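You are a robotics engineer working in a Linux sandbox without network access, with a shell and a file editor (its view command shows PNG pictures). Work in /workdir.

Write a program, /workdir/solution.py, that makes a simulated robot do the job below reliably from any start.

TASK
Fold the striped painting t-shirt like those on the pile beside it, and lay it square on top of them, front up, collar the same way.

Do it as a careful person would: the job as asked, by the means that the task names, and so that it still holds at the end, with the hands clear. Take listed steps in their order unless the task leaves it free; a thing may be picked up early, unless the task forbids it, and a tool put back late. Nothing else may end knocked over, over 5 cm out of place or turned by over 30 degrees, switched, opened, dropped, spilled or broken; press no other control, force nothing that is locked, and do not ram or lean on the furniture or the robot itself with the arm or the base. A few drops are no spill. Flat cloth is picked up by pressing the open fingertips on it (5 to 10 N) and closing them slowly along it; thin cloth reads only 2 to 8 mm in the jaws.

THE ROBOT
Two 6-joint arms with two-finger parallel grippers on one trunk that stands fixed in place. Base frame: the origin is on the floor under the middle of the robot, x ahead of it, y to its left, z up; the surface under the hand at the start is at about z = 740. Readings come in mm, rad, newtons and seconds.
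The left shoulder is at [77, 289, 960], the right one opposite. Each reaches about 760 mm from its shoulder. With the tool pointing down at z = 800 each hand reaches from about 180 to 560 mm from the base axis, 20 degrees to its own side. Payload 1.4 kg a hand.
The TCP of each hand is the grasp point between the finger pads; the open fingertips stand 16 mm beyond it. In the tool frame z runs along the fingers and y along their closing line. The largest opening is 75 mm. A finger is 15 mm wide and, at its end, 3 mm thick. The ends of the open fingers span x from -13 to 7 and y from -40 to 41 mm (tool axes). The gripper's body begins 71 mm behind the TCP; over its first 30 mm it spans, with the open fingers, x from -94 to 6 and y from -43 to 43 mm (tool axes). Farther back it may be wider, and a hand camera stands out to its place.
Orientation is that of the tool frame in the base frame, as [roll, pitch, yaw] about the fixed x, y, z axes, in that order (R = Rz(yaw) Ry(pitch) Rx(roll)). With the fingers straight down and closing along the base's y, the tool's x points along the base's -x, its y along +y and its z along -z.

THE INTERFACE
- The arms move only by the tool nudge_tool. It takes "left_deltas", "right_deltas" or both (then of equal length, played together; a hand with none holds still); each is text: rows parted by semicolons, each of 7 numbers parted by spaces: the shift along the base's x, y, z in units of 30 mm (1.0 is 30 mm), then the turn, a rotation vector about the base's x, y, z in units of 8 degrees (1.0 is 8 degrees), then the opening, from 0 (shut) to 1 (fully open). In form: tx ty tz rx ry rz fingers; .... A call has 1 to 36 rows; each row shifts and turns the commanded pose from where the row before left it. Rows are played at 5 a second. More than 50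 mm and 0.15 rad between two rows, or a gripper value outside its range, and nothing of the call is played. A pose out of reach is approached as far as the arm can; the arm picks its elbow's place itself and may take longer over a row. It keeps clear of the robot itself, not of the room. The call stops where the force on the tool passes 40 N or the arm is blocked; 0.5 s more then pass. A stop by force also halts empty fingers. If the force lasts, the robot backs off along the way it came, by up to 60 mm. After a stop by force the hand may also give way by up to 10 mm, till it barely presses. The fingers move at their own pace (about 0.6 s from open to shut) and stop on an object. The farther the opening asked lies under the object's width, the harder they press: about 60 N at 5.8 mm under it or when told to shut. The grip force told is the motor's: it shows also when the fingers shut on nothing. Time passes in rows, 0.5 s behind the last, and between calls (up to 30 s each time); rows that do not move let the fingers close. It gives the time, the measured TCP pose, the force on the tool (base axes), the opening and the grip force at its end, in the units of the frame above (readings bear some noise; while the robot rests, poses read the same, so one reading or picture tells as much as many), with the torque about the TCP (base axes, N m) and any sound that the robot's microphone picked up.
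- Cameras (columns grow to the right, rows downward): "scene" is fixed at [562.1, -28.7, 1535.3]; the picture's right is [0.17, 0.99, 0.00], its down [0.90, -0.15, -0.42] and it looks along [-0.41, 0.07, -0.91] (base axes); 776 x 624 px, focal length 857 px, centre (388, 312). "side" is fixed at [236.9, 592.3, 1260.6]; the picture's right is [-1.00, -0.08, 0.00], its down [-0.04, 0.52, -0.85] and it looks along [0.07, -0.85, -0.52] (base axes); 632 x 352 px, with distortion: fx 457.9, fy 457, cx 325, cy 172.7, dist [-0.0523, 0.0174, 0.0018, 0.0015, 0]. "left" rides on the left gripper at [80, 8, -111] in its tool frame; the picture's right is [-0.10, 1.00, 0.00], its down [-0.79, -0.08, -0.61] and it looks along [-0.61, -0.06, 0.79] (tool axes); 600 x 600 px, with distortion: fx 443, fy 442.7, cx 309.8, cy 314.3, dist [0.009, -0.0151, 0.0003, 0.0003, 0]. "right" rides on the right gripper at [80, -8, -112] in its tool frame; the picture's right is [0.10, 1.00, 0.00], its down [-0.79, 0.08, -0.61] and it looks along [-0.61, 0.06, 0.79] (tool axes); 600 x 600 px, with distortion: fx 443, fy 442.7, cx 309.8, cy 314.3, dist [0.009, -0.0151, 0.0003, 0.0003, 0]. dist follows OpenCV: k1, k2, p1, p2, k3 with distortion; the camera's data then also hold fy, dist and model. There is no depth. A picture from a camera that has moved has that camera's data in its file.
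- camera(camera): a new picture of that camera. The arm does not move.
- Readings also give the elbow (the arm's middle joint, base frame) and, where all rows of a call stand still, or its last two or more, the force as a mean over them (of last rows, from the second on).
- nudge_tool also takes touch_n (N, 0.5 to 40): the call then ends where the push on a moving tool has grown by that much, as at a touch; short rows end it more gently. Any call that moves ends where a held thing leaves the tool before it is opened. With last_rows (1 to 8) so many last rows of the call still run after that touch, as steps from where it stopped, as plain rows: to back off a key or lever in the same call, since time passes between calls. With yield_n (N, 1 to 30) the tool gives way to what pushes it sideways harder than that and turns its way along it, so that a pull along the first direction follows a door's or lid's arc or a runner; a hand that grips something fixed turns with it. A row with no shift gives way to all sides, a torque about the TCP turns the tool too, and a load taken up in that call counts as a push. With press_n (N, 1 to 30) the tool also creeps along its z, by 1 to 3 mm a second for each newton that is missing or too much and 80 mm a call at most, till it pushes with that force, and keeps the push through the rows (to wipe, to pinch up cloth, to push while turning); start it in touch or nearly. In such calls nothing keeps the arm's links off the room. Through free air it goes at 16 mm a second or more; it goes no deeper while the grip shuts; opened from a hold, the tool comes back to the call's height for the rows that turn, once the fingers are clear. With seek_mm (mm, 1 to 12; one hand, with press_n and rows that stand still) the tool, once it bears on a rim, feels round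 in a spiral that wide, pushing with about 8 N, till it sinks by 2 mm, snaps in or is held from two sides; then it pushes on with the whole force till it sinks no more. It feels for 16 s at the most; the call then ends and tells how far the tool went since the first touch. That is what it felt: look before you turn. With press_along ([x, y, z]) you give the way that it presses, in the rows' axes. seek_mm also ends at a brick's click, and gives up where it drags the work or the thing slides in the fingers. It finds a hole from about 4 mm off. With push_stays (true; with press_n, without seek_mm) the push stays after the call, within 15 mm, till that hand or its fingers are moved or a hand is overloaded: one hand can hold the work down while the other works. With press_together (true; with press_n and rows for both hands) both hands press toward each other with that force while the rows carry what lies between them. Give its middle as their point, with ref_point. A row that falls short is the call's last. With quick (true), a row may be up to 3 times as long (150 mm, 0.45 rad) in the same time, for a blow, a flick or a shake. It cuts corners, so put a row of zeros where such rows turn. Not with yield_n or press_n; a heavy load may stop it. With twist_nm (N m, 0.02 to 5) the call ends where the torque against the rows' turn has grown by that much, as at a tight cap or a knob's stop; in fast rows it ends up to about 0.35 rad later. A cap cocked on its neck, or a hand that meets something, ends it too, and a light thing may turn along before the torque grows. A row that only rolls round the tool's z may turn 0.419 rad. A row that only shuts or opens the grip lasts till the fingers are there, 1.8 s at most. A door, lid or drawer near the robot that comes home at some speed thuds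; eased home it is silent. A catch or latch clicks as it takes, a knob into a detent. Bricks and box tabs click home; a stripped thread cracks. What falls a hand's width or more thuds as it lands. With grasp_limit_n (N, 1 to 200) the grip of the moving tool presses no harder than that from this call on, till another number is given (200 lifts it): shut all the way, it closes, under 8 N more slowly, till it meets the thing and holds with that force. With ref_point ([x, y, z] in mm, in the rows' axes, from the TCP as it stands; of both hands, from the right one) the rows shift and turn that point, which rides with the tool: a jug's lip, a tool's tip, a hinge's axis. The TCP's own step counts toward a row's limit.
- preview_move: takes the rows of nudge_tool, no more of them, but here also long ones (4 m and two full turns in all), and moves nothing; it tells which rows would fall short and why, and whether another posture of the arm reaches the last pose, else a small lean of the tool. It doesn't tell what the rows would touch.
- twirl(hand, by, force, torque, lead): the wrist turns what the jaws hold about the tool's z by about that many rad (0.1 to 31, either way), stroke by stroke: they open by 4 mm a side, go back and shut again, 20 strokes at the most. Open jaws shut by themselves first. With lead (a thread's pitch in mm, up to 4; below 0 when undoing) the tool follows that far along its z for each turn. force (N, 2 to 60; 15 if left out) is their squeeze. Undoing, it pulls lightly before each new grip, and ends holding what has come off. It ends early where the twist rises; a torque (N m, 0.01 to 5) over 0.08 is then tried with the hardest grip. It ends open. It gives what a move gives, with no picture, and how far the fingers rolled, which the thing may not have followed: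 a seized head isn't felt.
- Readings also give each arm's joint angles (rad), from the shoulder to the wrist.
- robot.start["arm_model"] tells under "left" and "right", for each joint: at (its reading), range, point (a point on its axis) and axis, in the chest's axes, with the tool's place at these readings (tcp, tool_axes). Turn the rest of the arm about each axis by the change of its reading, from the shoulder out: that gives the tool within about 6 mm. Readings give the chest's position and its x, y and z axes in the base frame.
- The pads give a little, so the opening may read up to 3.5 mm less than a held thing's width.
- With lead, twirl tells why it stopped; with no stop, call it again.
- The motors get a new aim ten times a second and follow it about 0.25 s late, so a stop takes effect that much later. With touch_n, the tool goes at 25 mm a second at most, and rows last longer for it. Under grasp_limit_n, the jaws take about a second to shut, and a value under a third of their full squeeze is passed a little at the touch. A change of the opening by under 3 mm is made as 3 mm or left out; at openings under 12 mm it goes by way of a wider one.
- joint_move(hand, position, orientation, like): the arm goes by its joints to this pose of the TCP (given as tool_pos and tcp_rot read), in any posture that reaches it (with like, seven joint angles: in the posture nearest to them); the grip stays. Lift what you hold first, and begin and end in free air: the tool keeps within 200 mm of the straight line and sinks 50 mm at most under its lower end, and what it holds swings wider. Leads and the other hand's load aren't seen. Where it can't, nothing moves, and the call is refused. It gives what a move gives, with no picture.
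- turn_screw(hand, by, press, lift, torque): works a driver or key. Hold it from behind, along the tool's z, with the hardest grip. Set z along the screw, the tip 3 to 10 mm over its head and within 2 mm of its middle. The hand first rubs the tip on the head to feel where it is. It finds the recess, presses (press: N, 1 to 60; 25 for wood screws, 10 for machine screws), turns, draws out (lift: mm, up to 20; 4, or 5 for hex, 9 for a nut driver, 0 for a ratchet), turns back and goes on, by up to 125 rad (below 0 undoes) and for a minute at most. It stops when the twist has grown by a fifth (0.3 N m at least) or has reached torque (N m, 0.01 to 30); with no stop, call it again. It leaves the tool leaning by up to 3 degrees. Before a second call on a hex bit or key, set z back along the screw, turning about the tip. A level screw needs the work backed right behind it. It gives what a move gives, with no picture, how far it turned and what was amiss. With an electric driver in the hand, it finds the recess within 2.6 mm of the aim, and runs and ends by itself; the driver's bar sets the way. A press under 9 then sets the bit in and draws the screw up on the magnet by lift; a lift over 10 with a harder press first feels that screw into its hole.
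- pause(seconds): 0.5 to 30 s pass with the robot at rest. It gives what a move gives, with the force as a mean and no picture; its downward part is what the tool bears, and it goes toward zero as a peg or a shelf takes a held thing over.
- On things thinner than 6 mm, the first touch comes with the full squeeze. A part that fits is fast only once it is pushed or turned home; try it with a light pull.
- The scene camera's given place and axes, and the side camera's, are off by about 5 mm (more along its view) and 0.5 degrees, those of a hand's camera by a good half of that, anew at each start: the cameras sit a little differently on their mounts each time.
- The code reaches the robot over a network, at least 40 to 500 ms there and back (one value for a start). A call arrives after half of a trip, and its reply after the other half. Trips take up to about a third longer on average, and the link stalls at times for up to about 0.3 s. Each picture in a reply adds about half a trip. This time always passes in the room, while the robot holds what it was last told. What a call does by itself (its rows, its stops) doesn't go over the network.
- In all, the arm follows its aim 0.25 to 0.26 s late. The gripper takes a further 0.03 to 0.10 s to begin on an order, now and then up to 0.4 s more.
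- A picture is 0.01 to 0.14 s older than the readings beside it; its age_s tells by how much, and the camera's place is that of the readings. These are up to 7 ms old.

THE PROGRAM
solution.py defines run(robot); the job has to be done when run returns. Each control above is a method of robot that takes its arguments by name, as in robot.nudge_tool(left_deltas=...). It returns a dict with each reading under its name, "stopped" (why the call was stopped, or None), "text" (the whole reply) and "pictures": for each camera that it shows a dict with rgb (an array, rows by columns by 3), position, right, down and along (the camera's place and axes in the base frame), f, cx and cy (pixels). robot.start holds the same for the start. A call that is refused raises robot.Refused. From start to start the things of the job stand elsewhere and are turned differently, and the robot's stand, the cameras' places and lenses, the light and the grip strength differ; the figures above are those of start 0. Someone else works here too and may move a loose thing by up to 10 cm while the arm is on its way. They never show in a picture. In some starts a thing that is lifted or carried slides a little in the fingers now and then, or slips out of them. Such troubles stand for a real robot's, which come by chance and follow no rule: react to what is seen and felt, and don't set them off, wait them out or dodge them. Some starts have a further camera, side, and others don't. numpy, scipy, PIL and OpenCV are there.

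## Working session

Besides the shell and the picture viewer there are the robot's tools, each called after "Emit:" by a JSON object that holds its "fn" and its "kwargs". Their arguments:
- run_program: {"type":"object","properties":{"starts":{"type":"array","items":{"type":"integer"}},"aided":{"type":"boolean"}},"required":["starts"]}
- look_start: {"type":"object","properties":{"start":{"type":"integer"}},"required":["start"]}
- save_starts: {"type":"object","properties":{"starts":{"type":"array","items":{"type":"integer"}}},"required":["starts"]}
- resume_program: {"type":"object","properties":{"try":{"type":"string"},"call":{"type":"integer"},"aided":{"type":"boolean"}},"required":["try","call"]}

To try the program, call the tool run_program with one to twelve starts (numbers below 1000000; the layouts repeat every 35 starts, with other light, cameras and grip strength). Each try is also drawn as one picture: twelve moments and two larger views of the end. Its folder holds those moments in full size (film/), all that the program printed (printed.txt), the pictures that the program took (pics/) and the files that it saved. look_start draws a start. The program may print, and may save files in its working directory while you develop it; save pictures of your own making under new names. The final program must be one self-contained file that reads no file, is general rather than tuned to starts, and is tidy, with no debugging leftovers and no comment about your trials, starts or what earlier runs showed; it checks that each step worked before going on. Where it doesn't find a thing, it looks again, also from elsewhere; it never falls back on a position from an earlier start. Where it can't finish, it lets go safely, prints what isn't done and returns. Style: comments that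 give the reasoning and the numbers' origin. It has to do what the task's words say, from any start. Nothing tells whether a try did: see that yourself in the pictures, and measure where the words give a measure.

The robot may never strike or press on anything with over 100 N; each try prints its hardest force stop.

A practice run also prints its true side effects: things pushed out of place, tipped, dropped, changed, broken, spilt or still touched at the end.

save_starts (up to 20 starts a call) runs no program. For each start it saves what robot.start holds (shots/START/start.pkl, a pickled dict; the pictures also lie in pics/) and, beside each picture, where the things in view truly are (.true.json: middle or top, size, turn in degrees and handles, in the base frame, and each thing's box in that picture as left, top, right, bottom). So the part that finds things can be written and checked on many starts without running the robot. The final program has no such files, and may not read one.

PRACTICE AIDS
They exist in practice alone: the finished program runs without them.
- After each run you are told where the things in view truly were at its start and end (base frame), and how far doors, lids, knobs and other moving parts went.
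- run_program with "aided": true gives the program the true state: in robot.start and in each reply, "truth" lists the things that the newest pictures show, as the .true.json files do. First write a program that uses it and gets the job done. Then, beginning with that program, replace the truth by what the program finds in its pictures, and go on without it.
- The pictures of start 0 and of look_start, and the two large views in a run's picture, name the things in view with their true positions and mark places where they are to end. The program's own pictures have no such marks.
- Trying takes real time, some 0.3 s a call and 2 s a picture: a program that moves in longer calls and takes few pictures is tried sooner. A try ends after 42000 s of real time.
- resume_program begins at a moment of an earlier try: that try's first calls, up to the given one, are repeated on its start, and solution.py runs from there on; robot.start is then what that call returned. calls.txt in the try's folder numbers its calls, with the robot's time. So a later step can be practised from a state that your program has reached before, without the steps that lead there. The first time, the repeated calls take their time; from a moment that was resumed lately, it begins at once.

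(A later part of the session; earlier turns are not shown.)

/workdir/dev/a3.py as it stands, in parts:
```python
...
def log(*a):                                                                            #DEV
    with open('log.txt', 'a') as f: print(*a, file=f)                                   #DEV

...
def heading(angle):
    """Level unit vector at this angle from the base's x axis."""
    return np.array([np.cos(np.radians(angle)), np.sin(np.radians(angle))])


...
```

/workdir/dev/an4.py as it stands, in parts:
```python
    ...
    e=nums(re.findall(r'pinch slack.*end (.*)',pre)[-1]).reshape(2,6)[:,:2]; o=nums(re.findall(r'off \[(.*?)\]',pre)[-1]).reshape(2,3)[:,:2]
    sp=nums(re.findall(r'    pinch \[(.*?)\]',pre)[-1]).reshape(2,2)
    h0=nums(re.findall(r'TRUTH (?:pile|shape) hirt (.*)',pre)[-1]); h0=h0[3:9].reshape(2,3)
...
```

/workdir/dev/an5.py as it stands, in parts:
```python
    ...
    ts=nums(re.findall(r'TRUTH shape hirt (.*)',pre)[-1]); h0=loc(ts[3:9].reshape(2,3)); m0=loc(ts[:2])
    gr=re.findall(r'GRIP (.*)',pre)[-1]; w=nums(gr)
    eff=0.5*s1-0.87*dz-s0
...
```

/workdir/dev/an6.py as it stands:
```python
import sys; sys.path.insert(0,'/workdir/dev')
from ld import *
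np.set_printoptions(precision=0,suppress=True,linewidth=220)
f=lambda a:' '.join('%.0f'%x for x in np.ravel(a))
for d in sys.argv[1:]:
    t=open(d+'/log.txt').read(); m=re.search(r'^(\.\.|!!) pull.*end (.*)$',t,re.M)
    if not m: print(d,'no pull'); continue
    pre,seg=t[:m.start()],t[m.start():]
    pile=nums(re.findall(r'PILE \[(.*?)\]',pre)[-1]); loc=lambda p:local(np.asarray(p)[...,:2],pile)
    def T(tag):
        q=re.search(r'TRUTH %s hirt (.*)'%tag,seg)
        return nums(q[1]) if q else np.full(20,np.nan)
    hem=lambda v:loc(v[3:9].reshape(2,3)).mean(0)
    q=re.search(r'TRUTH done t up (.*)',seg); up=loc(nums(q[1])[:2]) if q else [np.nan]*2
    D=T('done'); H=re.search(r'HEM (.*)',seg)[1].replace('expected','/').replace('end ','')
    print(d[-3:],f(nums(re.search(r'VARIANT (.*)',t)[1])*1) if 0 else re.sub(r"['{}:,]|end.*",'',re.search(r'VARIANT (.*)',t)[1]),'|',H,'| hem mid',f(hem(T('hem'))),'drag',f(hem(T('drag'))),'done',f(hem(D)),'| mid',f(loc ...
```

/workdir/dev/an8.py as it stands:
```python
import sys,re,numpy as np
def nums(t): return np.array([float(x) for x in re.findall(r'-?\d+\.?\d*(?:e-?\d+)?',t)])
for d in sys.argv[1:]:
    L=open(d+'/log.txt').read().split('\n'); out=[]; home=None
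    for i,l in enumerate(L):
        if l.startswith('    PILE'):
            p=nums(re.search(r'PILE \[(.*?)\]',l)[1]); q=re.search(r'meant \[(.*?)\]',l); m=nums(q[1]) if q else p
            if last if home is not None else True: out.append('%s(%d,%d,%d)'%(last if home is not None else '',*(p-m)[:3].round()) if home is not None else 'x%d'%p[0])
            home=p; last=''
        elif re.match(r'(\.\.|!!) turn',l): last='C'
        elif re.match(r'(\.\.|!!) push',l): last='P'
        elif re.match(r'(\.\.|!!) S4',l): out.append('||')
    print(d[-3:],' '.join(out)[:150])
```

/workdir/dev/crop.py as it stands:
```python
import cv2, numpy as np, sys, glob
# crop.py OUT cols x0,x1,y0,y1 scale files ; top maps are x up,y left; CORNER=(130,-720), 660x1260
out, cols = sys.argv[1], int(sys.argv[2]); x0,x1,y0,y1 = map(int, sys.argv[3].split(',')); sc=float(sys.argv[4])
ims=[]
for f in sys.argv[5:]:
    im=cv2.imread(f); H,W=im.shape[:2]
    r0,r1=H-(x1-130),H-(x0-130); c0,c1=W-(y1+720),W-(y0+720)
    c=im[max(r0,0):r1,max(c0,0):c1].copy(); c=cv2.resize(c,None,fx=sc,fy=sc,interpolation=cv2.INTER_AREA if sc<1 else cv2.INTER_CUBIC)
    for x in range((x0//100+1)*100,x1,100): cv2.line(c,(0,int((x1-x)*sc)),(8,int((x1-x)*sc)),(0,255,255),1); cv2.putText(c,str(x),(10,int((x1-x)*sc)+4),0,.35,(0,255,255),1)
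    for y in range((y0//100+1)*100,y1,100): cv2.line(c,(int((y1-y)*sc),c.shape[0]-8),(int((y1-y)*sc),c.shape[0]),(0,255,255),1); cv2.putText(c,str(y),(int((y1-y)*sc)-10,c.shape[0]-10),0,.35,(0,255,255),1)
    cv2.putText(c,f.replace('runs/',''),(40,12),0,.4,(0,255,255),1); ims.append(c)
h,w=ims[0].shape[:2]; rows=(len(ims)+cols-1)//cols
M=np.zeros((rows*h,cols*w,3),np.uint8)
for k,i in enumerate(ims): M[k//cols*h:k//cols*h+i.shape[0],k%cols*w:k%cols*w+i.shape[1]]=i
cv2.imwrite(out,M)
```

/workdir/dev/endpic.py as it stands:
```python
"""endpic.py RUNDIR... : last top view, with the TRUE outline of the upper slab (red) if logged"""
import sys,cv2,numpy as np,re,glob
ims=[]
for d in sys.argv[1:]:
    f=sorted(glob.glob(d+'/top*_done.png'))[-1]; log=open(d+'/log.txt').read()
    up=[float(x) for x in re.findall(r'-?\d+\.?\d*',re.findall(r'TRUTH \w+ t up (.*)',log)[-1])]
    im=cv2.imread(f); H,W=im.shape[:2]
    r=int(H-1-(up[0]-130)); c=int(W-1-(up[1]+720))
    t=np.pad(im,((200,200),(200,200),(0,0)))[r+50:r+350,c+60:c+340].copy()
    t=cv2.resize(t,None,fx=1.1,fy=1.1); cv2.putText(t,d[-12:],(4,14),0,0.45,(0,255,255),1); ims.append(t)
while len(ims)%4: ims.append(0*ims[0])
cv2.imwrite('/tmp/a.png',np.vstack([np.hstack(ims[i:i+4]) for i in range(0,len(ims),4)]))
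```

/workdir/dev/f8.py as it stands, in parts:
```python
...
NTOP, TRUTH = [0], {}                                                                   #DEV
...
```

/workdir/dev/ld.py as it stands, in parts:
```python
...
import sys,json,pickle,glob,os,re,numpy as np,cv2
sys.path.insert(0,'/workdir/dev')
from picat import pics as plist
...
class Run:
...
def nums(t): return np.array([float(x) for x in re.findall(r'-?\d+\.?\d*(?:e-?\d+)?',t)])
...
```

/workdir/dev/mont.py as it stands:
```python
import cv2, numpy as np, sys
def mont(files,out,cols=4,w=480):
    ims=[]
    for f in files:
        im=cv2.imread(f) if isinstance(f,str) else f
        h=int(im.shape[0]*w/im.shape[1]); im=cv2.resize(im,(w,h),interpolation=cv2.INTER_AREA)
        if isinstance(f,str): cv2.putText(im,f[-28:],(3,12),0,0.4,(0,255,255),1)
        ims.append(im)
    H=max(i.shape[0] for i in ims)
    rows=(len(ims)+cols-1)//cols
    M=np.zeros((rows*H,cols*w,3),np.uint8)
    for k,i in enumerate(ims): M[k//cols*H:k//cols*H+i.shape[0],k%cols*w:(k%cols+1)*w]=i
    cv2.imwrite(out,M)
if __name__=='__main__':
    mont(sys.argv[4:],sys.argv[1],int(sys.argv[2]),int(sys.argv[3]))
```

Emit:
{"fn": "run_program", "kwargs": {"starts": [227,229,233,235,236,237,238,239,243,256,248,241], "aided": true}}

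```text
start 227: the program ran to its end; ended at 281 s after 191 calls; force stops 0; side effects: none; picture: runs/019_start227/film.png
truly, at the start (base frame, mm): striped t-shirt middle [438.0, 120.0, 742.0], its own corners (two of the hem, then the upper outer ends) [[170.0, 219.0, 742.0], [259.0, -102.0, 742.0], [616.0, -93.0, 743.0], [481.0, 394.0, 743.0]], the middle of its top edge [633.0, 174.0, 742.0], 100% lying open; folded striped t-shirt middle [330.0, -325.0, 771.0], turned -89.0 degrees; folded striped t-shirt middle [340.0, -321.0, 750.0], turned -91.0 degrees
truly, at the end (base frame, mm): striped t-shirt middle [301.0, -320.0, 794.0], its own corners (two of the hem, then the upper outer ends) [[407.0, -275.0, 789.0], [410.0, -335.0, 793.0], [285.0, -270.0, 806.0], [340.0, -286.0, 793.0]], the middle of its top edge [401.0, -347.0, 795.0], 28% lying open; folded striped t-shirt middle [334.0, -333.0, 771.0], turned -91.0 degrees; folded striped t-shirt middle [346.0, -335.0, 750.0], turned -92.0 degrees

start 229: the program ran to its end; ended at 211 s after 157 calls; force stops 0; side effects: none; picture: runs/019_start229/film.png
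truly, at the start (base frame, mm): striped t-shirt middle [485.0, -28.0, 742.0], its own corners (two of the hem, then the upper outer ends) [[293.0, 182.0, 742.0], [224.0, -143.0, 742.0], [545.0, -299.0, 743.0], [649.0, 195.0, 743.0]], the middle of its top edge [684.0, -70.0, 742.0], 100% lying open; folded striped t-shirt middle [380.0, -475.0, 771.0], turned -89.0 degrees; folded striped t-shirt middle [390.0, -471.0, 750.0], turned -91.0 degrees
truly, at the end (base frame, mm): striped t-shirt middle [385.0, -480.0, 795.0], its own corners (two of the hem, then the upper outer ends) [[473.0, -462.0, 795.0], [466.0, -497.0, 788.0], [421.0, -430.0, 797.0], [411.0, -483.0, 786.0]], the middle of its top edge [496.0, -473.0, 784.0], 29% lying open; folded striped t-shirt middle [386.0, -475.0, 771.0], turned -91.0 degrees; folded striped t-shirt middle [396.0, -481.0, 750.0], turned -91.0 degrees

start 233: the program ran to its end; ended at 301 s after 190 calls; force stops 0; side effects: none; picture: runs/019_start233/film.png
truly, at the start (base frame, mm): striped t-shirt middle [402.0, 40.0, 742.0], its own corners (two of the hem, then the upper outer ends) [[165.0, 199.0, 742.0], [176.0, -133.0, 742.0], [525.0, -208.0, 743.0], [509.0, 296.0, 743.0]], the middle of its top edge [605.0, 47.0, 742.0], 100% lying open; folded striped t-shirt middle [330.0, -425.0, 771.0], turned -89.0 degrees; folded striped t-shirt middle [340.0, -421.0, 750.0], turned -91.0 degrees
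truly, at the end (base frame, mm): striped t-shirt middle [346.0, -433.0, 794.0], its own corners (two of the hem, then the upper outer ends) [[454.0, -408.0, 790.0], [433.0, -452.0, 792.0], [380.0, -402.0, 805.0], [380.0, -413.0, 790.0]], the middle of its top edge [441.0, -434.0, 795.0], 29% lying open; folded striped t-shirt middle [333.0, -423.0, 771.0], turned -88.0 degrees; folded striped t-shirt middle [354.0, -425.0, 750.0], turned -89.0 degrees

start 235: the program ran to its end; ended at 203 s after 162 calls; force stops 0; side effects: none; picture: runs/019_start235/film.png
truly, at the start (base frame, mm): striped t-shirt middle [444.0, 118.0, 742.0], its own corners (two of the hem, then the upper outer ends) [[250.0, 326.0, 742.0], [184.0, 0.0, 742.0], [507.0, -152.0, 743.0], [606.0, 343.0, 743.0]], the middle of its top edge [643.0, 78.0, 742.0], 100% lying open; folded striped t-shirt middle [330.0, -375.0, 771.0], turned -89.0 degrees; folded striped t-shirt middle [340.0, -371.0, 750.0], turned -91.0 degrees
truly, at the end (base frame, mm): striped t-shirt middle [340.0, -376.0, 794.0], its own corners (two of the hem, then the upper outer ends) [[442.0, -356.0, 791.0], [438.0, -401.0, 789.0], [374.0, -333.0, 799.0], [357.0, -345.0, 790.0]], the middle of its top edge [442.0, -388.0, 792.0], 27% lying open; folded striped t-shirt middle [335.0, -375.0, 771.0], turned -90.0 degrees; folded striped t-shirt middle [350.0, -381.0, 750.0], turned -91.0 degrees

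start 236: the program ran to its end; ended at 214 s after 174 calls; force stops 0; side effects: none; picture: runs/019_start236/film.png
truly, at the start (base frame, mm): striped t-shirt middle [403.0, 81.0, 742.0], its own corners (two of the hem, then the upper outer ends) [[175.0, 252.0, 742.0], [169.0, -82.0, 742.0], [514.0, -173.0, 743.0], [518.0, 330.0, 741.0]], the middle of its top edge [606.0, 77.0, 742.0], 100% lying open; folded striped t-shirt middle [330.0, -375.0, 771.0], turned -89.0 degrees; folded striped t-shirt middle [340.0, -371.0, 750.0], turned -91.0 degrees
truly, at the end (base frame, mm): striped t-shirt middle [338.0, -376.0, 795.0], its own corners (two of the hem, then the upper outer ends) [[421.0, -342.0, 794.0], [423.0, -389.0, 789.0], [383.0, -350.0, 802.0], [376.0, -365.0, 795.0]], the middle of its top edge [444.0, -397.0, 783.0], 29% lying open; folded striped t-shirt middle [338.0, -373.0, 771.0], turned -91.0 degrees; folded striped t-shirt middle [353.0, -378.0, 750.0], turned -91.0 degrees

start 237: the program ran to its end; ended at 224 s after 173 calls; force stops 0; side effects: none; picture: runs/019_start237/film.png
truly, at the start (base frame, mm): striped t-shirt middle [462.0, 12.0, 742.0], its own corners (two of the hem, then the upper outer ends) [[230.0, 177.0, 742.0], [231.0, -156.0, 742.0], [578.0, -240.0, 743.0], [576.0, 265.0, 743.0]], the middle of its top edge [665.0, 13.0, 742.0], 100% lying open; folded striped t-shirt middle [330.0, -425.0, 771.0], turned -89.0 degrees; folded striped t-shirt middle [340.0, -421.0, 750.0], turned -91.0 degrees
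truly, at the end (base frame, mm): striped t-shirt middle [331.0, -427.0, 794.0], its own corners (two of the hem, then the upper outer ends) [[418.0, -426.0, 790.0], [422.0, -445.0, 788.0], [400.0, -428.0, 791.0], [364.0, -402.0, 791.0]], the middle of its top edge [436.0, -440.0, 786.0], 29% lying open; folded striped t-shirt middle [337.0, -425.0, 771.0], turned -91.0 degrees; folded striped t-shirt middle [359.0, -430.0, 750.0], turned -91.0 degrees

start 238: the program ran to its end; ended at 266 s after 193 calls; force stops 0; side effects: none; picture: runs/019_start238/film.png
truly, at the start (base frame, mm): striped t-shirt middle [422.0, 12.0, 742.0], its own corners (two of the hem, then the upper outer ends) [[188.0, 175.0, 742.0], [193.0, -158.0, 742.0], [541.0, -238.0, 743.0], [533.0, 266.0, 743.0]], the middle of its top edge [625.0, 16.0, 742.0], 100% lying open
truly, at the end (base frame, mm): striped t-shirt middle [403.0, -468.0, 794.0], its own corners (two of the hem, then the upper outer ends) [[500.0, -443.0, 791.0], [497.0, -493.0, 789.0], [429.0, -419.0, 812.0], [448.0, -422.0, 790.0]], the middle of its top edge [509.0, -468.0, 784.0], 28% lying open; folded striped t-shirt middle [394.0, -470.0, 771.0], turned -92.0 degrees; folded striped t-shirt middle [409.0, -475.0, 750.0], turned -91.0 degrees

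start 239: the program ran to its end; ended at 369 s after 214 calls; force stops 1, the hardest at 40 N; side effects: none; picture: runs/019_start239/film.png
truly, at the start (base frame, mm): striped t-shirt middle [460.0, 49.0, 742.0], its own corners (two of the hem, then the upper outer ends) [[194.0, 152.0, 742.0], [277.0, -170.0, 742.0], [634.0, -167.0, 743.0], [508.0, 322.0, 743.0]], the middle of its top edge [656.0, 99.0, 742.0], 100% lying open; folded striped t-shirt middle [330.0, -425.0, 771.0], turned -89.0 degrees; folded striped t-shirt middle [340.0, -421.0, 750.0], turned -91.0 degrees
truly, at the end (base frame, mm): striped t-shirt middle [342.0, -416.0, 793.0], its own corners (two of the hem, then the upper outer ends) [[430.0, -398.0, 790.0], [433.0, -443.0, 792.0], [378.0, -362.0, 799.0], [369.0, -415.0, 787.0]], the middle of its top edge [454.0, -426.0, 783.0], 29% lying open; folded striped t-shirt middle [345.0, -410.0, 771.0], turned -92.0 degrees; folded striped t-shirt middle [359.0, -413.0, 750.0], turned -91.0 degrees

start 243: the program ran to its end; ended at 265 s after 175 calls; force stops 0; side effects: none; picture: runs/019_start243/film.png
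truly, at the start (base frame, mm): striped t-shirt middle [488.0, 13.0, 742.0], its own corners (two of the hem, then the upper outer ends) [[273.0, 200.0, 742.0], [242.0, -131.0, 742.0], [578.0, -250.0, 743.0], [626.0, 253.0, 743.0]], the middle of its top edge [690.0, -7.0, 742.0], 100% lying open; folded striped t-shirt middle [380.0, -475.0, 771.0], turned -89.0 degrees; folded striped t-shirt middle [390.0, -470.0, 750.0], turned -91.0 degrees
truly, at the end (base frame, mm): striped t-shirt middle [385.0, -474.0, 794.0], its own corners (two of the hem, then the upper outer ends) [[465.0, -438.0, 792.0], [462.0, -486.0, 788.0], [441.0, -465.0, 804.0], [440.0, -475.0, 786.0]], the middle of its top edge [495.0, -488.0, 781.0], 30% lying open; folded striped t-shirt middle [381.0, -470.0, 771.0], turned -91.0 degrees; folded striped t-shirt middle [393.0, -473.0, 750.0], turned -90.0 degrees

start 256: the program ran to its end; ended at 276 s after 176 calls; force stops 0; side effects: none; picture: runs/019_start256/film.png
truly, at the start (base frame, mm): striped t-shirt middle [466.0, 78.0, 742.0], its own corners (two of the hem, then the upper outer ends) [[227.0, 234.0, 742.0], [243.0, -99.0, 742.0], [593.0, -168.0, 743.0], [569.0, 336.0, 743.0]], the middle of its top edge [669.0, 88.0, 742.0], 100% lying open; folded striped t-shirt middle [330.0, -375.0, 771.0], turned -89.0 degrees; folded striped t-shirt middle [340.0, -371.0, 750.0], turned -91.0 degrees
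truly, at the end (base frame, mm): striped t-shirt middle [330.0, -378.0, 795.0], its own corners (two of the hem, then the upper outer ends) [[429.0, -338.0, 792.0], [423.0, -405.0, 789.0], [328.0, -365.0, 786.0], [377.0, -329.0, 790.0]], the middle of its top edge [438.0, -377.0, 786.0], 28% lying open; folded striped t-shirt middle [338.0, -374.0, 771.0], turned -91.0 degrees; folded striped t-shirt middle [349.0, -379.0, 750.0], turned -91.0 degrees

start 248: the program ran to its end; ended at 273 s after 195 calls; force stops 0; side effects: none; picture: runs/019_start248/film.png
truly, at the start (base frame, mm): striped t-shirt middle [484.0, -62.0, 742.0], its own corners (two of the hem, then the upper outer ends) [[239.0, 83.0, 742.0], [268.0, -249.0, 742.0], [621.0, -303.0, 743.0], [576.0, 199.0, 743.0]], the middle of its top edge [686.0, -44.0, 742.0], 100% lying open; folded striped t-shirt middle [380.0, -475.0, 771.0], turned -89.0 degrees; folded striped t-shirt middle [390.0, -470.0, 750.0], turned -91.0 degrees
truly, at the end (base frame, mm): striped t-shirt middle [389.0, -468.0, 794.0], its own corners (two of the hem, then the upper outer ends) [[477.0, -427.0, 794.0], [477.0, -498.0, 789.0], [427.0, -424.0, 809.0], [439.0, -417.0, 790.0]], the middle of its top edge [501.0, -473.0, 771.0], 29% lying open; folded striped t-shirt middle [382.0, -469.0, 771.0], turned -90.0 degrees; folded striped t-shirt middle [397.0, -473.0, 750.0], turned -91.0 degrees

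start 241: the program ran to its end; ended at 230 s after 173 calls; force stops 0; side effects: none; picture: runs/019_start241/film.png
truly, at the start (base frame, mm): striped t-shirt middle [416.0, 103.0, 742.0], its own corners (two of the hem, then the upper outer ends) [[184.0, 269.0, 742.0], [185.0, -64.0, 742.0], [532.0, -149.0, 743.0], [530.0, 356.0, 743.0]], the middle of its top edge [619.0, 104.0, 742.0], 100% lying open; folded striped t-shirt middle [330.0, -375.0, 771.0], turned -89.0 degrees; folded striped t-shirt middle [340.0, -371.0, 750.0], turned -91.0 degrees
truly, at the end (base frame, mm): striped t-shirt middle [336.0, -381.0, 795.0], its own corners (two of the hem, then the upper outer ends) [[416.0, -369.0, 790.0], [428.0, -402.0, 790.0], [363.0, -338.0, 798.0], [388.0, -356.0, 790.0]], the middle of its top edge [443.0, -383.0, 790.0], 27% lying open; folded striped t-shirt middle [342.0, -376.0, 771.0], turned -91.0 degrees; folded striped t-shirt middle [354.0, -379.0, 750.0], turned -91.0 degrees
```

```bash
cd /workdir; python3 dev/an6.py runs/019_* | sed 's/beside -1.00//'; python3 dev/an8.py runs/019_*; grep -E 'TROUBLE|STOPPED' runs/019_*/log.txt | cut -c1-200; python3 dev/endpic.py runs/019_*
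```

```text
227 bow 0  | 337 / 342 swing 20  | hem mid 328 35 drag 78 28 done 76 30 | mid -31 17 neck 67 -11 cuff2 6 51 slab 1 3 | R -20 4 -18 17
229 bow 20  | 341 / 331 swing -4  | hem mid 320 16 drag 85 5 done 85 4 | mid 0 4 neck 112 11 cuff2 28 1 slab 2 7 | R 5 -6 7 7
233 bow 35  | 318 / 325 swing -9  | hem mid 309 12 drag 111 2 done 111 1 | mid 12 -1 neck 109 -2 cuff2 48 18 slab 0 5 | R 6 -12 11 10
235 bow 0  | 338 / 337 swing -11  | hem mid 322 -1 drag 104 2 done 104 2 | mid 4 4 neck 106 -9 cuff2 21 36 slab -1 5 | R 6 -7 11 7
236 bow 20  | 329 / 330 swing -3  | hem mid 307 14 drag 84 9 done 84 10 | mid -0 -0 neck 104 -22 cuff2 39 11 slab 1 2 | R 6 -16 0 4
237 bow 35  | 340 / 333 swing -4  | hem mid 318 4 drag 85 -0 done 84 2 | mid -5 5 neck 101 -4 cuff2 26 32 slab 1 8 | R 2 -10 -9 17
238 bow 0  | 321 / 324 swing -13  | hem mid 313 5 drag 102 8 done 103 8 | mid 6 7 neck 113 7 cuff2 52 53 slab -1 3 | R 5 1 17 8
239 bow 20  | 337 / 333 swing 10  | hem mid 318 21 drag 92 -6 done 91 -6 | mid 2 -1 neck 112 -7 cuff2 30 3 slab 4 5 | R 7 -12 8 3
241 bow 35  | 343 / 329 swing 3  | hem mid 327 7 drag 82 -4 done 82 -5 | mid -3 0 neck 103 -3 cuff2 48 23 slab 2 4 | R 4 -8 -1 -6
243 bow 35  | 333 / 330 swing -11  | hem mid 312 13 drag 84 8 done 84 10 | mid 7 -4 neck 117 -16 cuff2 62 -5 slab 3 -1 | R 5 -15 6 3
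248 bow 20  | 335 / 329 swing -17  | hem mid 323 1 drag 94 6 done 94 7 | mid 6 1 neck 117 -4 cuff2 56 54 slab -1 2 | R 5 -4 10 -3
256 bow 0  | 341 / 340 swing 6  | hem mid 324 23 drag 89 3 done 89 4 | mid -6 -3 neck 101 -1 cuff2 40 47 slab 1 1 | R 3 -15 -4 6
227 x330 P(0,-6,1) C(0,-11,1) || C(2,11,-1) P(-2,0,-3)
229 x380 P(1,-3,2) C(-7,0,0) || C(6,8,4) P(15,-4,0)
233 x324 P(6,-7,1) C(-5,-13,-2) C(-7,4,3) || C(14,-3,6) P(8,-22,-1) P(0,-20,2) P(0,-18,1)
235 x329 P(-1,-5,2) C(-6,4,3) || C(8,11,7) P(14,-5,1)
236 x329 P(0,0,2) C(-9,-34,0) C(-2,-5,2) || C(8,0,6) P(11,-1,0)
237 x329 P(3,-7,1) C(-11,-8,2) || C(8,9,4) P(4,-15,-1)
238 x378 P(0,-2,2) C(-7,-13,3) C(-5,2,3) C(-10,10,2) || C(17,16,3) P(17,5,-2)
239 x326 P(10,-10,2) C(-7,-2,0) || C(22,1,3) P(22,-6,-1) P(14,-7,3) C(19,2,2) P(9,11,-1)
241 x329 P(0,-8,2) C(-1,-4,1) || C(8,-7,6) P(11,-9,-1)
243 x381 P(3,-4,2) C(-4,-5,2) || || C(8,6,2) P(12,0,-4)
248 x385 P(-1,-3,2) C(-10,-16,-1) C(-5,-4,3) || C(2,9,5) P(19,2,-1)
256 x325 P(3,-5,1) C(-8,8,1) || C(2,10,8) P(15,-1,-2)
runs/019_start235/log.txt:[pinch] rows 17 t=27.5 real 199 STOPPED stopped in row 15 (left hand): the held thing left the tool; the commanded pose is now the measured one ['stopped in row 15 (left hand
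runs/019_start239/log.txt:[push] rows 33 t=344.0 real 99 STOPPED stopped in row 27 (right hand): the force on the tool passed its limit at 40 N (the readings are from after the stop); the commanded po
runs/019_start239/log.txt:TROUBLE return_pile a move was stopped: stopped in row 27 (right hand): the force on the tool passed its limit at 40 N (the readings are from after the stop); the commanded p
```

View /tmp/a.png

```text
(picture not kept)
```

```bash
cd /workdir; python3 dev/an7.py runs/019_* | head -13; for s in 227 241; do awk '/OFF/{f=1} f' runs/019_start$s/log.txt | grep -E 'edge moved|GRIP|S4 len|CUT|^(\.\.|!!) (pull|drag|S4|release)| off' | sed -n '/edge moved/,$p' | head -16 | sed 's/  */ /g; s/slack.stand.table.gap//' | cut -c1-130; done; grep -B3 -A2 STOPPED runs/019_start239/log.txt | sed 's/  */ /g' | cut -c1-170; python3 dev/mont.py /tmp/a.png 6 280 $(python3 dev/picat.py pinch3:left,pinch3:right,pull1:right,drag1:right,S41:left,S41:right runs/019_start227 runs/019_start241 runs/019_start239)
```

```text
019_start227  -11   -9    2   30    1   15   19   76   53  796    0
019_start229   11   -4   -6    4   11   57   22   85   56  785    0
019_start233   -2   -3   -6    1    7   53   25  111   56  797    0
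019_start235   -9   -6  -11    2   -3   52   22  104   54  794    0
019_start236  -22   -5   -4   10   -3   49   27   84   56  783    0
019_start237   -4   -6   -5    2    8   44   25   84   57  786    0
019_start238    7   -3   -7    8    9   61   29  103   52  785    0
019_start239   -7   -3   -3   -6    4   58   24   91   55  784    0
019_start241   -3   -6    1   -5    8   49   25   82   54  792    0
019_start243  -16   -6   -8   10   -0   62   25   84   55  781    0
019_start248   -4   -8  -14    7    3   63   28   94   54  772    0
019_start256   -1   -8   -2    4    0   47   18   89   54  787    0
['neck_v', 'hands_v', 'dskew', 'hem_v', 'neck0_v', 'neck_u-hands', 'neck0_u', 'hem_u', 'hands_u', 'neck_z', 'new']
 edge moved [11. 11.]
 off [-2.3 1.8 6.6 2.8 -4.1 -2.2] F [-2.7, 2.7, 0.3] [10.6, 4.8, -1.3] w [44.5 44.1]
 off [ -6.6 -3.1 1.5 7.7 -11.6 -3.1] F [-3.7, 0.9, 10.5] [-4.1, -3.9, 8.7] w [3. 1.5]
 GRIP [3. 1.5] lag [ 6.5 3.2 -9.1 10.8]
 S4 length 406 span 126 aside 2 skew 2.7
.. pull  [ 8. 127. 92. 15.] spare 0 of 13 end [ 371. -172. 929. -57. 55. -5. 493. -199. 931. 30. 17. -5.]
 off [-0.4 5.9 0.1 1.9 0.6 -3.8] F [-3.9, 6.8, -0.5] [7.3, 2.3, 3.8] w [3. 1.1]
.. drag  [ 7. 134. 187. 34.] spare 0 of 10 end [ 335. -343. 1032. -60. 68. -3. 456. -374. 1042. 30. 17. -1.]
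 off [ 1. 2.7 7.3 4.7 -0.3 -5.3] F [1.3, -3.8, 1.6] [8.9, -1.4, 4.7] w [3. 1.1]
.. S4  [ 8. 87. 120. 15.] spare 0 of 15 end [ 385. -130. 819. -16. 27. -36. 509. -148. 821. 28. 8. -23.]
 off [-0.2 -2.1 7.6 2.1 -6.3 -0.5] F [0.9, -2.8, 1.0] [-6.8, -3.8, 0.2] w [3. 1.1]
.. release  [ 8. 87. 119. 16.] spare 0 of 6 end [ 392. -96. 889. -15. 28. -36. 516. -114. 891. 29. 8. -23.]
 off [-3.3 2. -1.2 3.6 -4.1 -6.7] F [0.1, -1.3, -2.7] [8.1, 5.0, 0.4] w [28.1 28.1]
 off [-0.1 -2.7 0.6 3.7 -4.1 -6.3] F [2.1, -1.2, 0.3] [0.9, 0.0, -0.7] w [28.1 28.1]
 off [-0.1 -2.7 1.3 4. -2.3 -2.4] F [1.4, -0.3, 0.0] [-0.8, -3.1, -1.5] w [28.1 74.9]
 off [-0.1 -2.6 1.3 5.8 -0.6 -3. ] F [0.5, -1.5, -0.7] [0.9, 2.1, 0.0] w [28.1 74.9]
 edge moved [ 9. 13.]
 off [-2.8 0.7 2. -0.6 -2.6 1.3] F [-5.0, 6.2, 0.5] [9.2, 4.4, -0.7] w [44.3 43.9]
 off [-5.2 -4.7 -0.4 3.7 -9.2 -1.1] F [-4.0, -0.3, 11.1] [-3.0, -3.9, 11.0] w [3.2 2.7]
 GRIP [3.2 2.7] lag [ 5. 4.8 -4.6 8.7]
 S4 length 395 span 135 aside -1 skew -2.6
.. pull  [ 8. 120. 95. 15.] spare 0 of 13 end [ 360. -152. 931. -57. 55. -5. 492. -179. 929. 30. 17. -5.]
 off [ 0.5 4.4 -2. -2.1 3.1 -3.4] F [-4.5, 7.7, -0.9] [8.0, 2.4, 1.2] w [3.2 2.6]
.. drag  [ 7. 130. 191. 26.] spare 11 of 10 end [ 323. -323. 1038. -59. 62. -3. 455. -351. 1036. 30. 17. -1.]
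 off [ 4.3 3.5 -1.3 -0.7 1.2 -4.2] F [3.0, -7.3, 2.0] [8.6, -0.8, 5.1] w [3.2 2.6]
.. S4  [ 8. 86. 122. 15.] spare 0 of 16 end [ 376. -103. 820. -18. 25. -35. 507. -136. 820. 26. 8. -25.]
 off [ 3.8 -4.7 4.8 -0.8 -1.4 1.4] F [2.4, -2.1, 2.3] [-2.9, -3.0, -0.8] w [3.1 2.5]
.. release  [ 8. 86. 122. 16.] spare 0 of 6 end [ 383. -69. 890. -18. 25. -36. 514. -102. 890. 27. 10. -24.]
 off [-1.4 -0.7 -3.3 -0.6 -4. -6.9] F [-0.1, -0.8, -1.7] [5.9, 4.6, -0.6] w [28.1 27.6]
 off [ 0.8 -4.2 -1.2 -0.5 -3.8 -6.4] F [3.1, -1.4, -0.1] [-0.4, -1.1, -1.0] w [28.1 27.6]
 off [ 1. -4.3 -1.3 1.2 -2.3 -4.1] F [0.7, -0.7, -0.2] [4.6, 3.9, 4.4] w [28.1 75. ]
 off [ 1. -4.4 -1.3 -0.6 1. -4.5] F [-0.2, 0.2, -1.4] [5.8, 4.6, 4.2] w [28.1 75. ]
 TRUTH pile t up [ 330. -200. 771.] [-88.] [0]
 TRUTH pile hirt [ 328. -205. 794.] [ 415. -181. 790. 421. -227. 792. 361. -149. 802. 355. -200. 787.] [ 439. -206. 783.] [818.]
.. push slack/stand/table/gap [ 9. 133. 66. 109.] spare 0 of 33 end [ 360. 240. 1000. -45. 0. 0. 335. -292. 880. 92. -15. 0.]
[push] rows 33 t=344.0 real 99 STOPPED stopped in row 27 (right hand): the force on the tool passed its limit at 40 N (the readings are from after the stop); the commande
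 CUT 26 tips [ 357.7 239.5 999.1 340.6 -309.2 742.2] w [ 0. 74.9]
TROUBLE return_pile a move was stopped: stopped in row 27 (right hand): the force on the tool passed its limit at 40 N (the readings are from after the stop); the command
```

View /tmp/a.png

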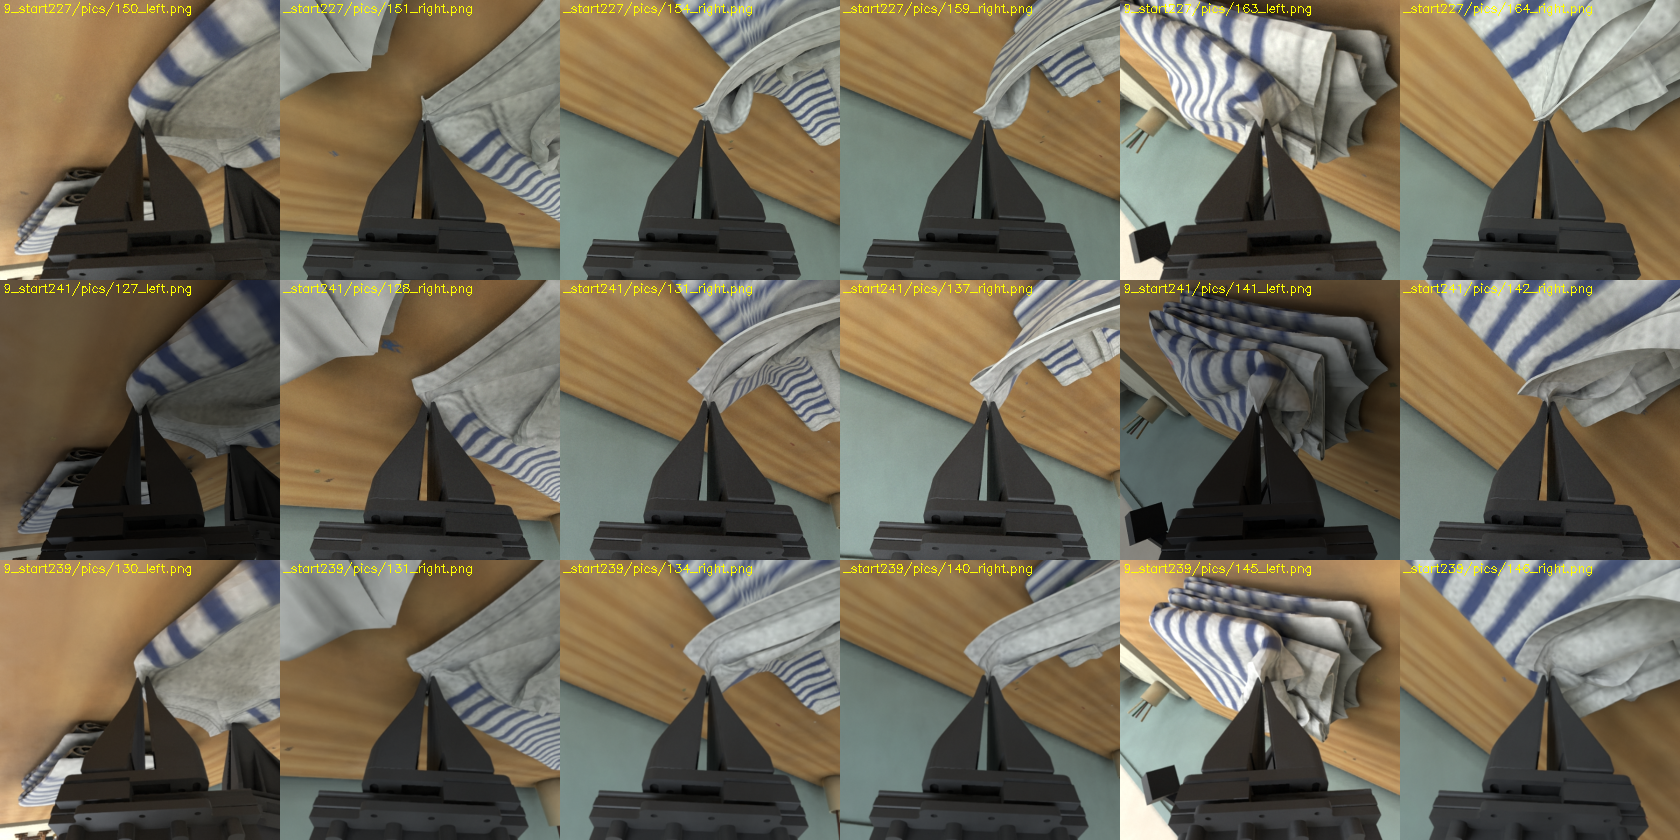

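```bash
cd /workdir; cat > /tmp/t5.py <<'E'
import sys; sys.path.insert(0,'/workdir/dev')
from ld import *
ims=[]
for d in sys.argv[1:]:
    R=Run(d); t=R.log; pre=t[:t.index('S4 length')]
    sp=nums(re.findall(r'    pinch \[(.*?)\]',pre)[-1]).reshape(2,2); ang=nums(re.findall(r'    pinch \[.*?\] \[(.*?)\]',pre)[-1]).reshape(2,3)
    w=nums(re.findall(r'GRIP (.*)',pre)[-1]); 
    im=cv2.imread(sorted(glob.glob(d+'/top*_shape.png'))[-1])[::-1,::-1].copy(); K=2
    im=cv2.resize(im,None,fx=K,fy=K)
    P=lambda p:(int((p[1]+720+1)*K),int((p[0]-130+1)*K))
    for k in (0,1):
        u=heading(ang[k,0]+90); cv2.line(im,P(sp[k]-22*u),P(sp[k]+22*u),(0,0,255),2); cv2.circle(im,P(sp[k]+18*u-w[2+2*k:4+2*k]),4,(255,0,255),-1)
    c=P(sp.mean(0)); im=im[c[1]-120*K:c[1]+120*K,c[0]-55*K:c[0]+75*K][::-1,::-1].copy()
    cv2.putText(im,'%s %.1f %.1f'%(d[-3:],w[0],w[1]),(4,14),0,0.5,(0,255,255),1); ims.append(im)
cv2.imwrite('/tmp/a.png',np.hstack(ims))
E
python3 /tmp/t5.py runs/019_start{227,241,239,236,235,233}; for d in runs/018_* runs/019_*; do echo -n "${d: -3}: "; awk '/GRIP/{g=$0} /S4 length/{print g; exit}' $d/log.txt | sed 's/  */ /g; s/GRIP//'; done | paste - - -
```

```text
211:   [2.7 2.6] lag [ 3.1 5. -5.1 6.6]	212:   [2.9 2. ] lag [ 5.7 3.5 -7.4 12. ]	213:   [2.5 3.2] lag [ 2.6 6.5 -2.4 4.1]
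214:   [2.9 2. ] lag [ 4.1 6.7 -1.8 2.2]	216:   [3.1 2.7] lag [ 4.2 4.8 -6.5 7.4]	217:   [3.2 2. ] lag [ 5.4 3.5 -8. 10.3]
218:   [3.1 2.1] lag [ 6.3 4.4 -7.1 9.3]	220:   [3. 3.] lag [ 3.3 5.4 -4.5 6.4]	221:   [2.8 2.8] lag [ 3.6 5.4 -3. 8.7]
222:   [3.2 2.8] lag [ 1.9 4.6 -4.7 6.2]	224:   [2.4 1.8] lag [ 6.8 3.5 -7.2 11.9]	226:   [2.3 2. ] lag [ 3.8 6. -5.1 4.5]
227:   [3. 1.5] lag [ 6.5 3.2 -9.1 10.8]	229:   [3.3 3. ] lag [ 6.9 4.8 -3.6 6. ]	233:   [3. 3.] lag [ 3.9 5.7 -4.4 7.6]
235:   [2.5 2.9] lag [ 2.3 7.6 -1.5 1.5]	236:   [3.2 3.2] lag [ 0.7 3.8 -1. 4.6]	237:   [2.5 2.9] lag [ 9.5 4.9 -5.8 6. ]
238:   [3.6 3.1] lag [ 1.9 7.3 -1.8 7.4]	239:   [2.9 3.2] lag [ 3.5 5.2 -7.8 6.3]	241:   [3.2 2.7] lag [ 5. 4.8 -4.6 8.7]
243:   [2.8 4.8] lag [ 2.6 7.6 -4. 7.6]	248:   [2.7 3.1] lag [ 3.9 3.7 -3.5 5.6]	256:   [2.4 2.1] lag [ 4.6 3.9 -5.4 12.2]
```

View /tmp/a.png

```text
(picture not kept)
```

```bash
cd /workdir
python3 - <<'E'
import glob,re,numpy as np
np.set_printoptions(precision=0,suppress=True,linewidth=200)
def nums(t): return np.array([float(x) for x in re.findall(r'-?\d+\.?\d*(?:e-?\d+)?',t)])
for d in sorted(glob.glob('runs/019_*')):
    t=open(d+'/log.txt').read(); P=re.findall(r'PILE \[(.*?)\].*agree (\S+ \S+).*\n(?:.*TRUTH.*low.*\n)?.*TRUTH pile t up (.*)',t)
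    f=lambda p:'%s %s %s'%(np.r_[nums(p[0])[:2]-nums(p[2])[:2],nums(p[0])[2]-nums(p[2])[3]-90],nums(p[0])[3:],p[1])
    print(d[-3:],f(P[0]),'|',f(P[-2]),'|',f(P[-1]))
E
F="$(ls runs/019_start233/top*_pile.png | tail -1) $(ls runs/019_start237/top*_pile.png | tail -1) $(ls runs/019_start239/top*_pile.png | tail -1)"; python3 dev/crop.py /tmp/a.png 3 180,520,-600,-250 1.2 $F
```

```text
227 [1. 5. 0.] [226. 186.] 0.90 1.00 | [-11.   9.  -3.] [245. 202.] 0.89 0.96 | [-11.   8.  -0.] [244. 201.] 0.85 0.98
229 [1. 3. 0.] [227. 188.] 1.00 1.00 | [ 9. -0.  4.] [237. 208.] 0.88 0.99 | [ 7. -4.  2.] [238. 207.] 0.76 1.00
233 [-6.  7. -1.] [228. 184.] 1.00 1.00 | [  5. -16.   2.] [232. 186.] 0.84 0.86 | [  6. -16.   1.] [233. 186.] 0.83 0.88
235 [-0.  6. -0.] [229. 185.] 0.99 1.00 | [8. 2. 2.] [234. 207.] 0.90 0.99 | [ 8. -1.  3.] [234. 203.] 0.76 0.98
236 [-1.  4.  0.] [226. 186.] 0.99 1.00 | [ 3. -6.  3.] [230. 200.] 0.91 0.94 | [ 1. -0.  2.] [232. 212.] 0.76 0.96
237 [-1.  5. -0.] [228. 185.] 1.00 1.00 | [ 1. -1. -0.] [232. 218.] 0.89 0.98 | [ -6. -14.   2.] [233. 186.] 0.82 0.88
238 [-2.  7. -0.] [225. 186.] 1.00 1.00 | [9. 8. 1.] [237. 209.] 0.87 0.99 | [9. 8. 1.] [238. 206.] 0.74 1.00
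239 [-4.  6. -0.] [229. 184.] 0.98 1.00 | [ 8. -3.  2.] [236. 212.] 0.90 0.98 | [ 1. -4.  3.] [237. 208.] 0.71 1.00
241 [-0.  5.  0.] [227. 187.] 0.98 1.00 | [ 0. -7.  4.] [233. 197.] 0.91 0.98 | [-2. -6.  2.] [233. 197.] 0.79 1.00
243 [ 1.  6. -1.] [225. 189.] 1.00 0.99 | [ 6. -0. -0.] [235. 220.] 0.90 0.99 | [ 3.  0. -2.] [232. 213.] 0.75 1.00
248 [ 5.  5. -0.] [226. 192.] 1.00 0.99 | [ 9.  4. -1.] [238. 208.] 0.88 1.00 | [ 9.  2. -0.] [237. 205.] 0.74 1.00
256 [-5.  6. -0.] [227. 184.] 0.99 1.00 | [-3.  3.  1.] [232. 210.] 0.89 0.99 | [-6.  2.  1.] [232. 207.] 0.75 1.00
```

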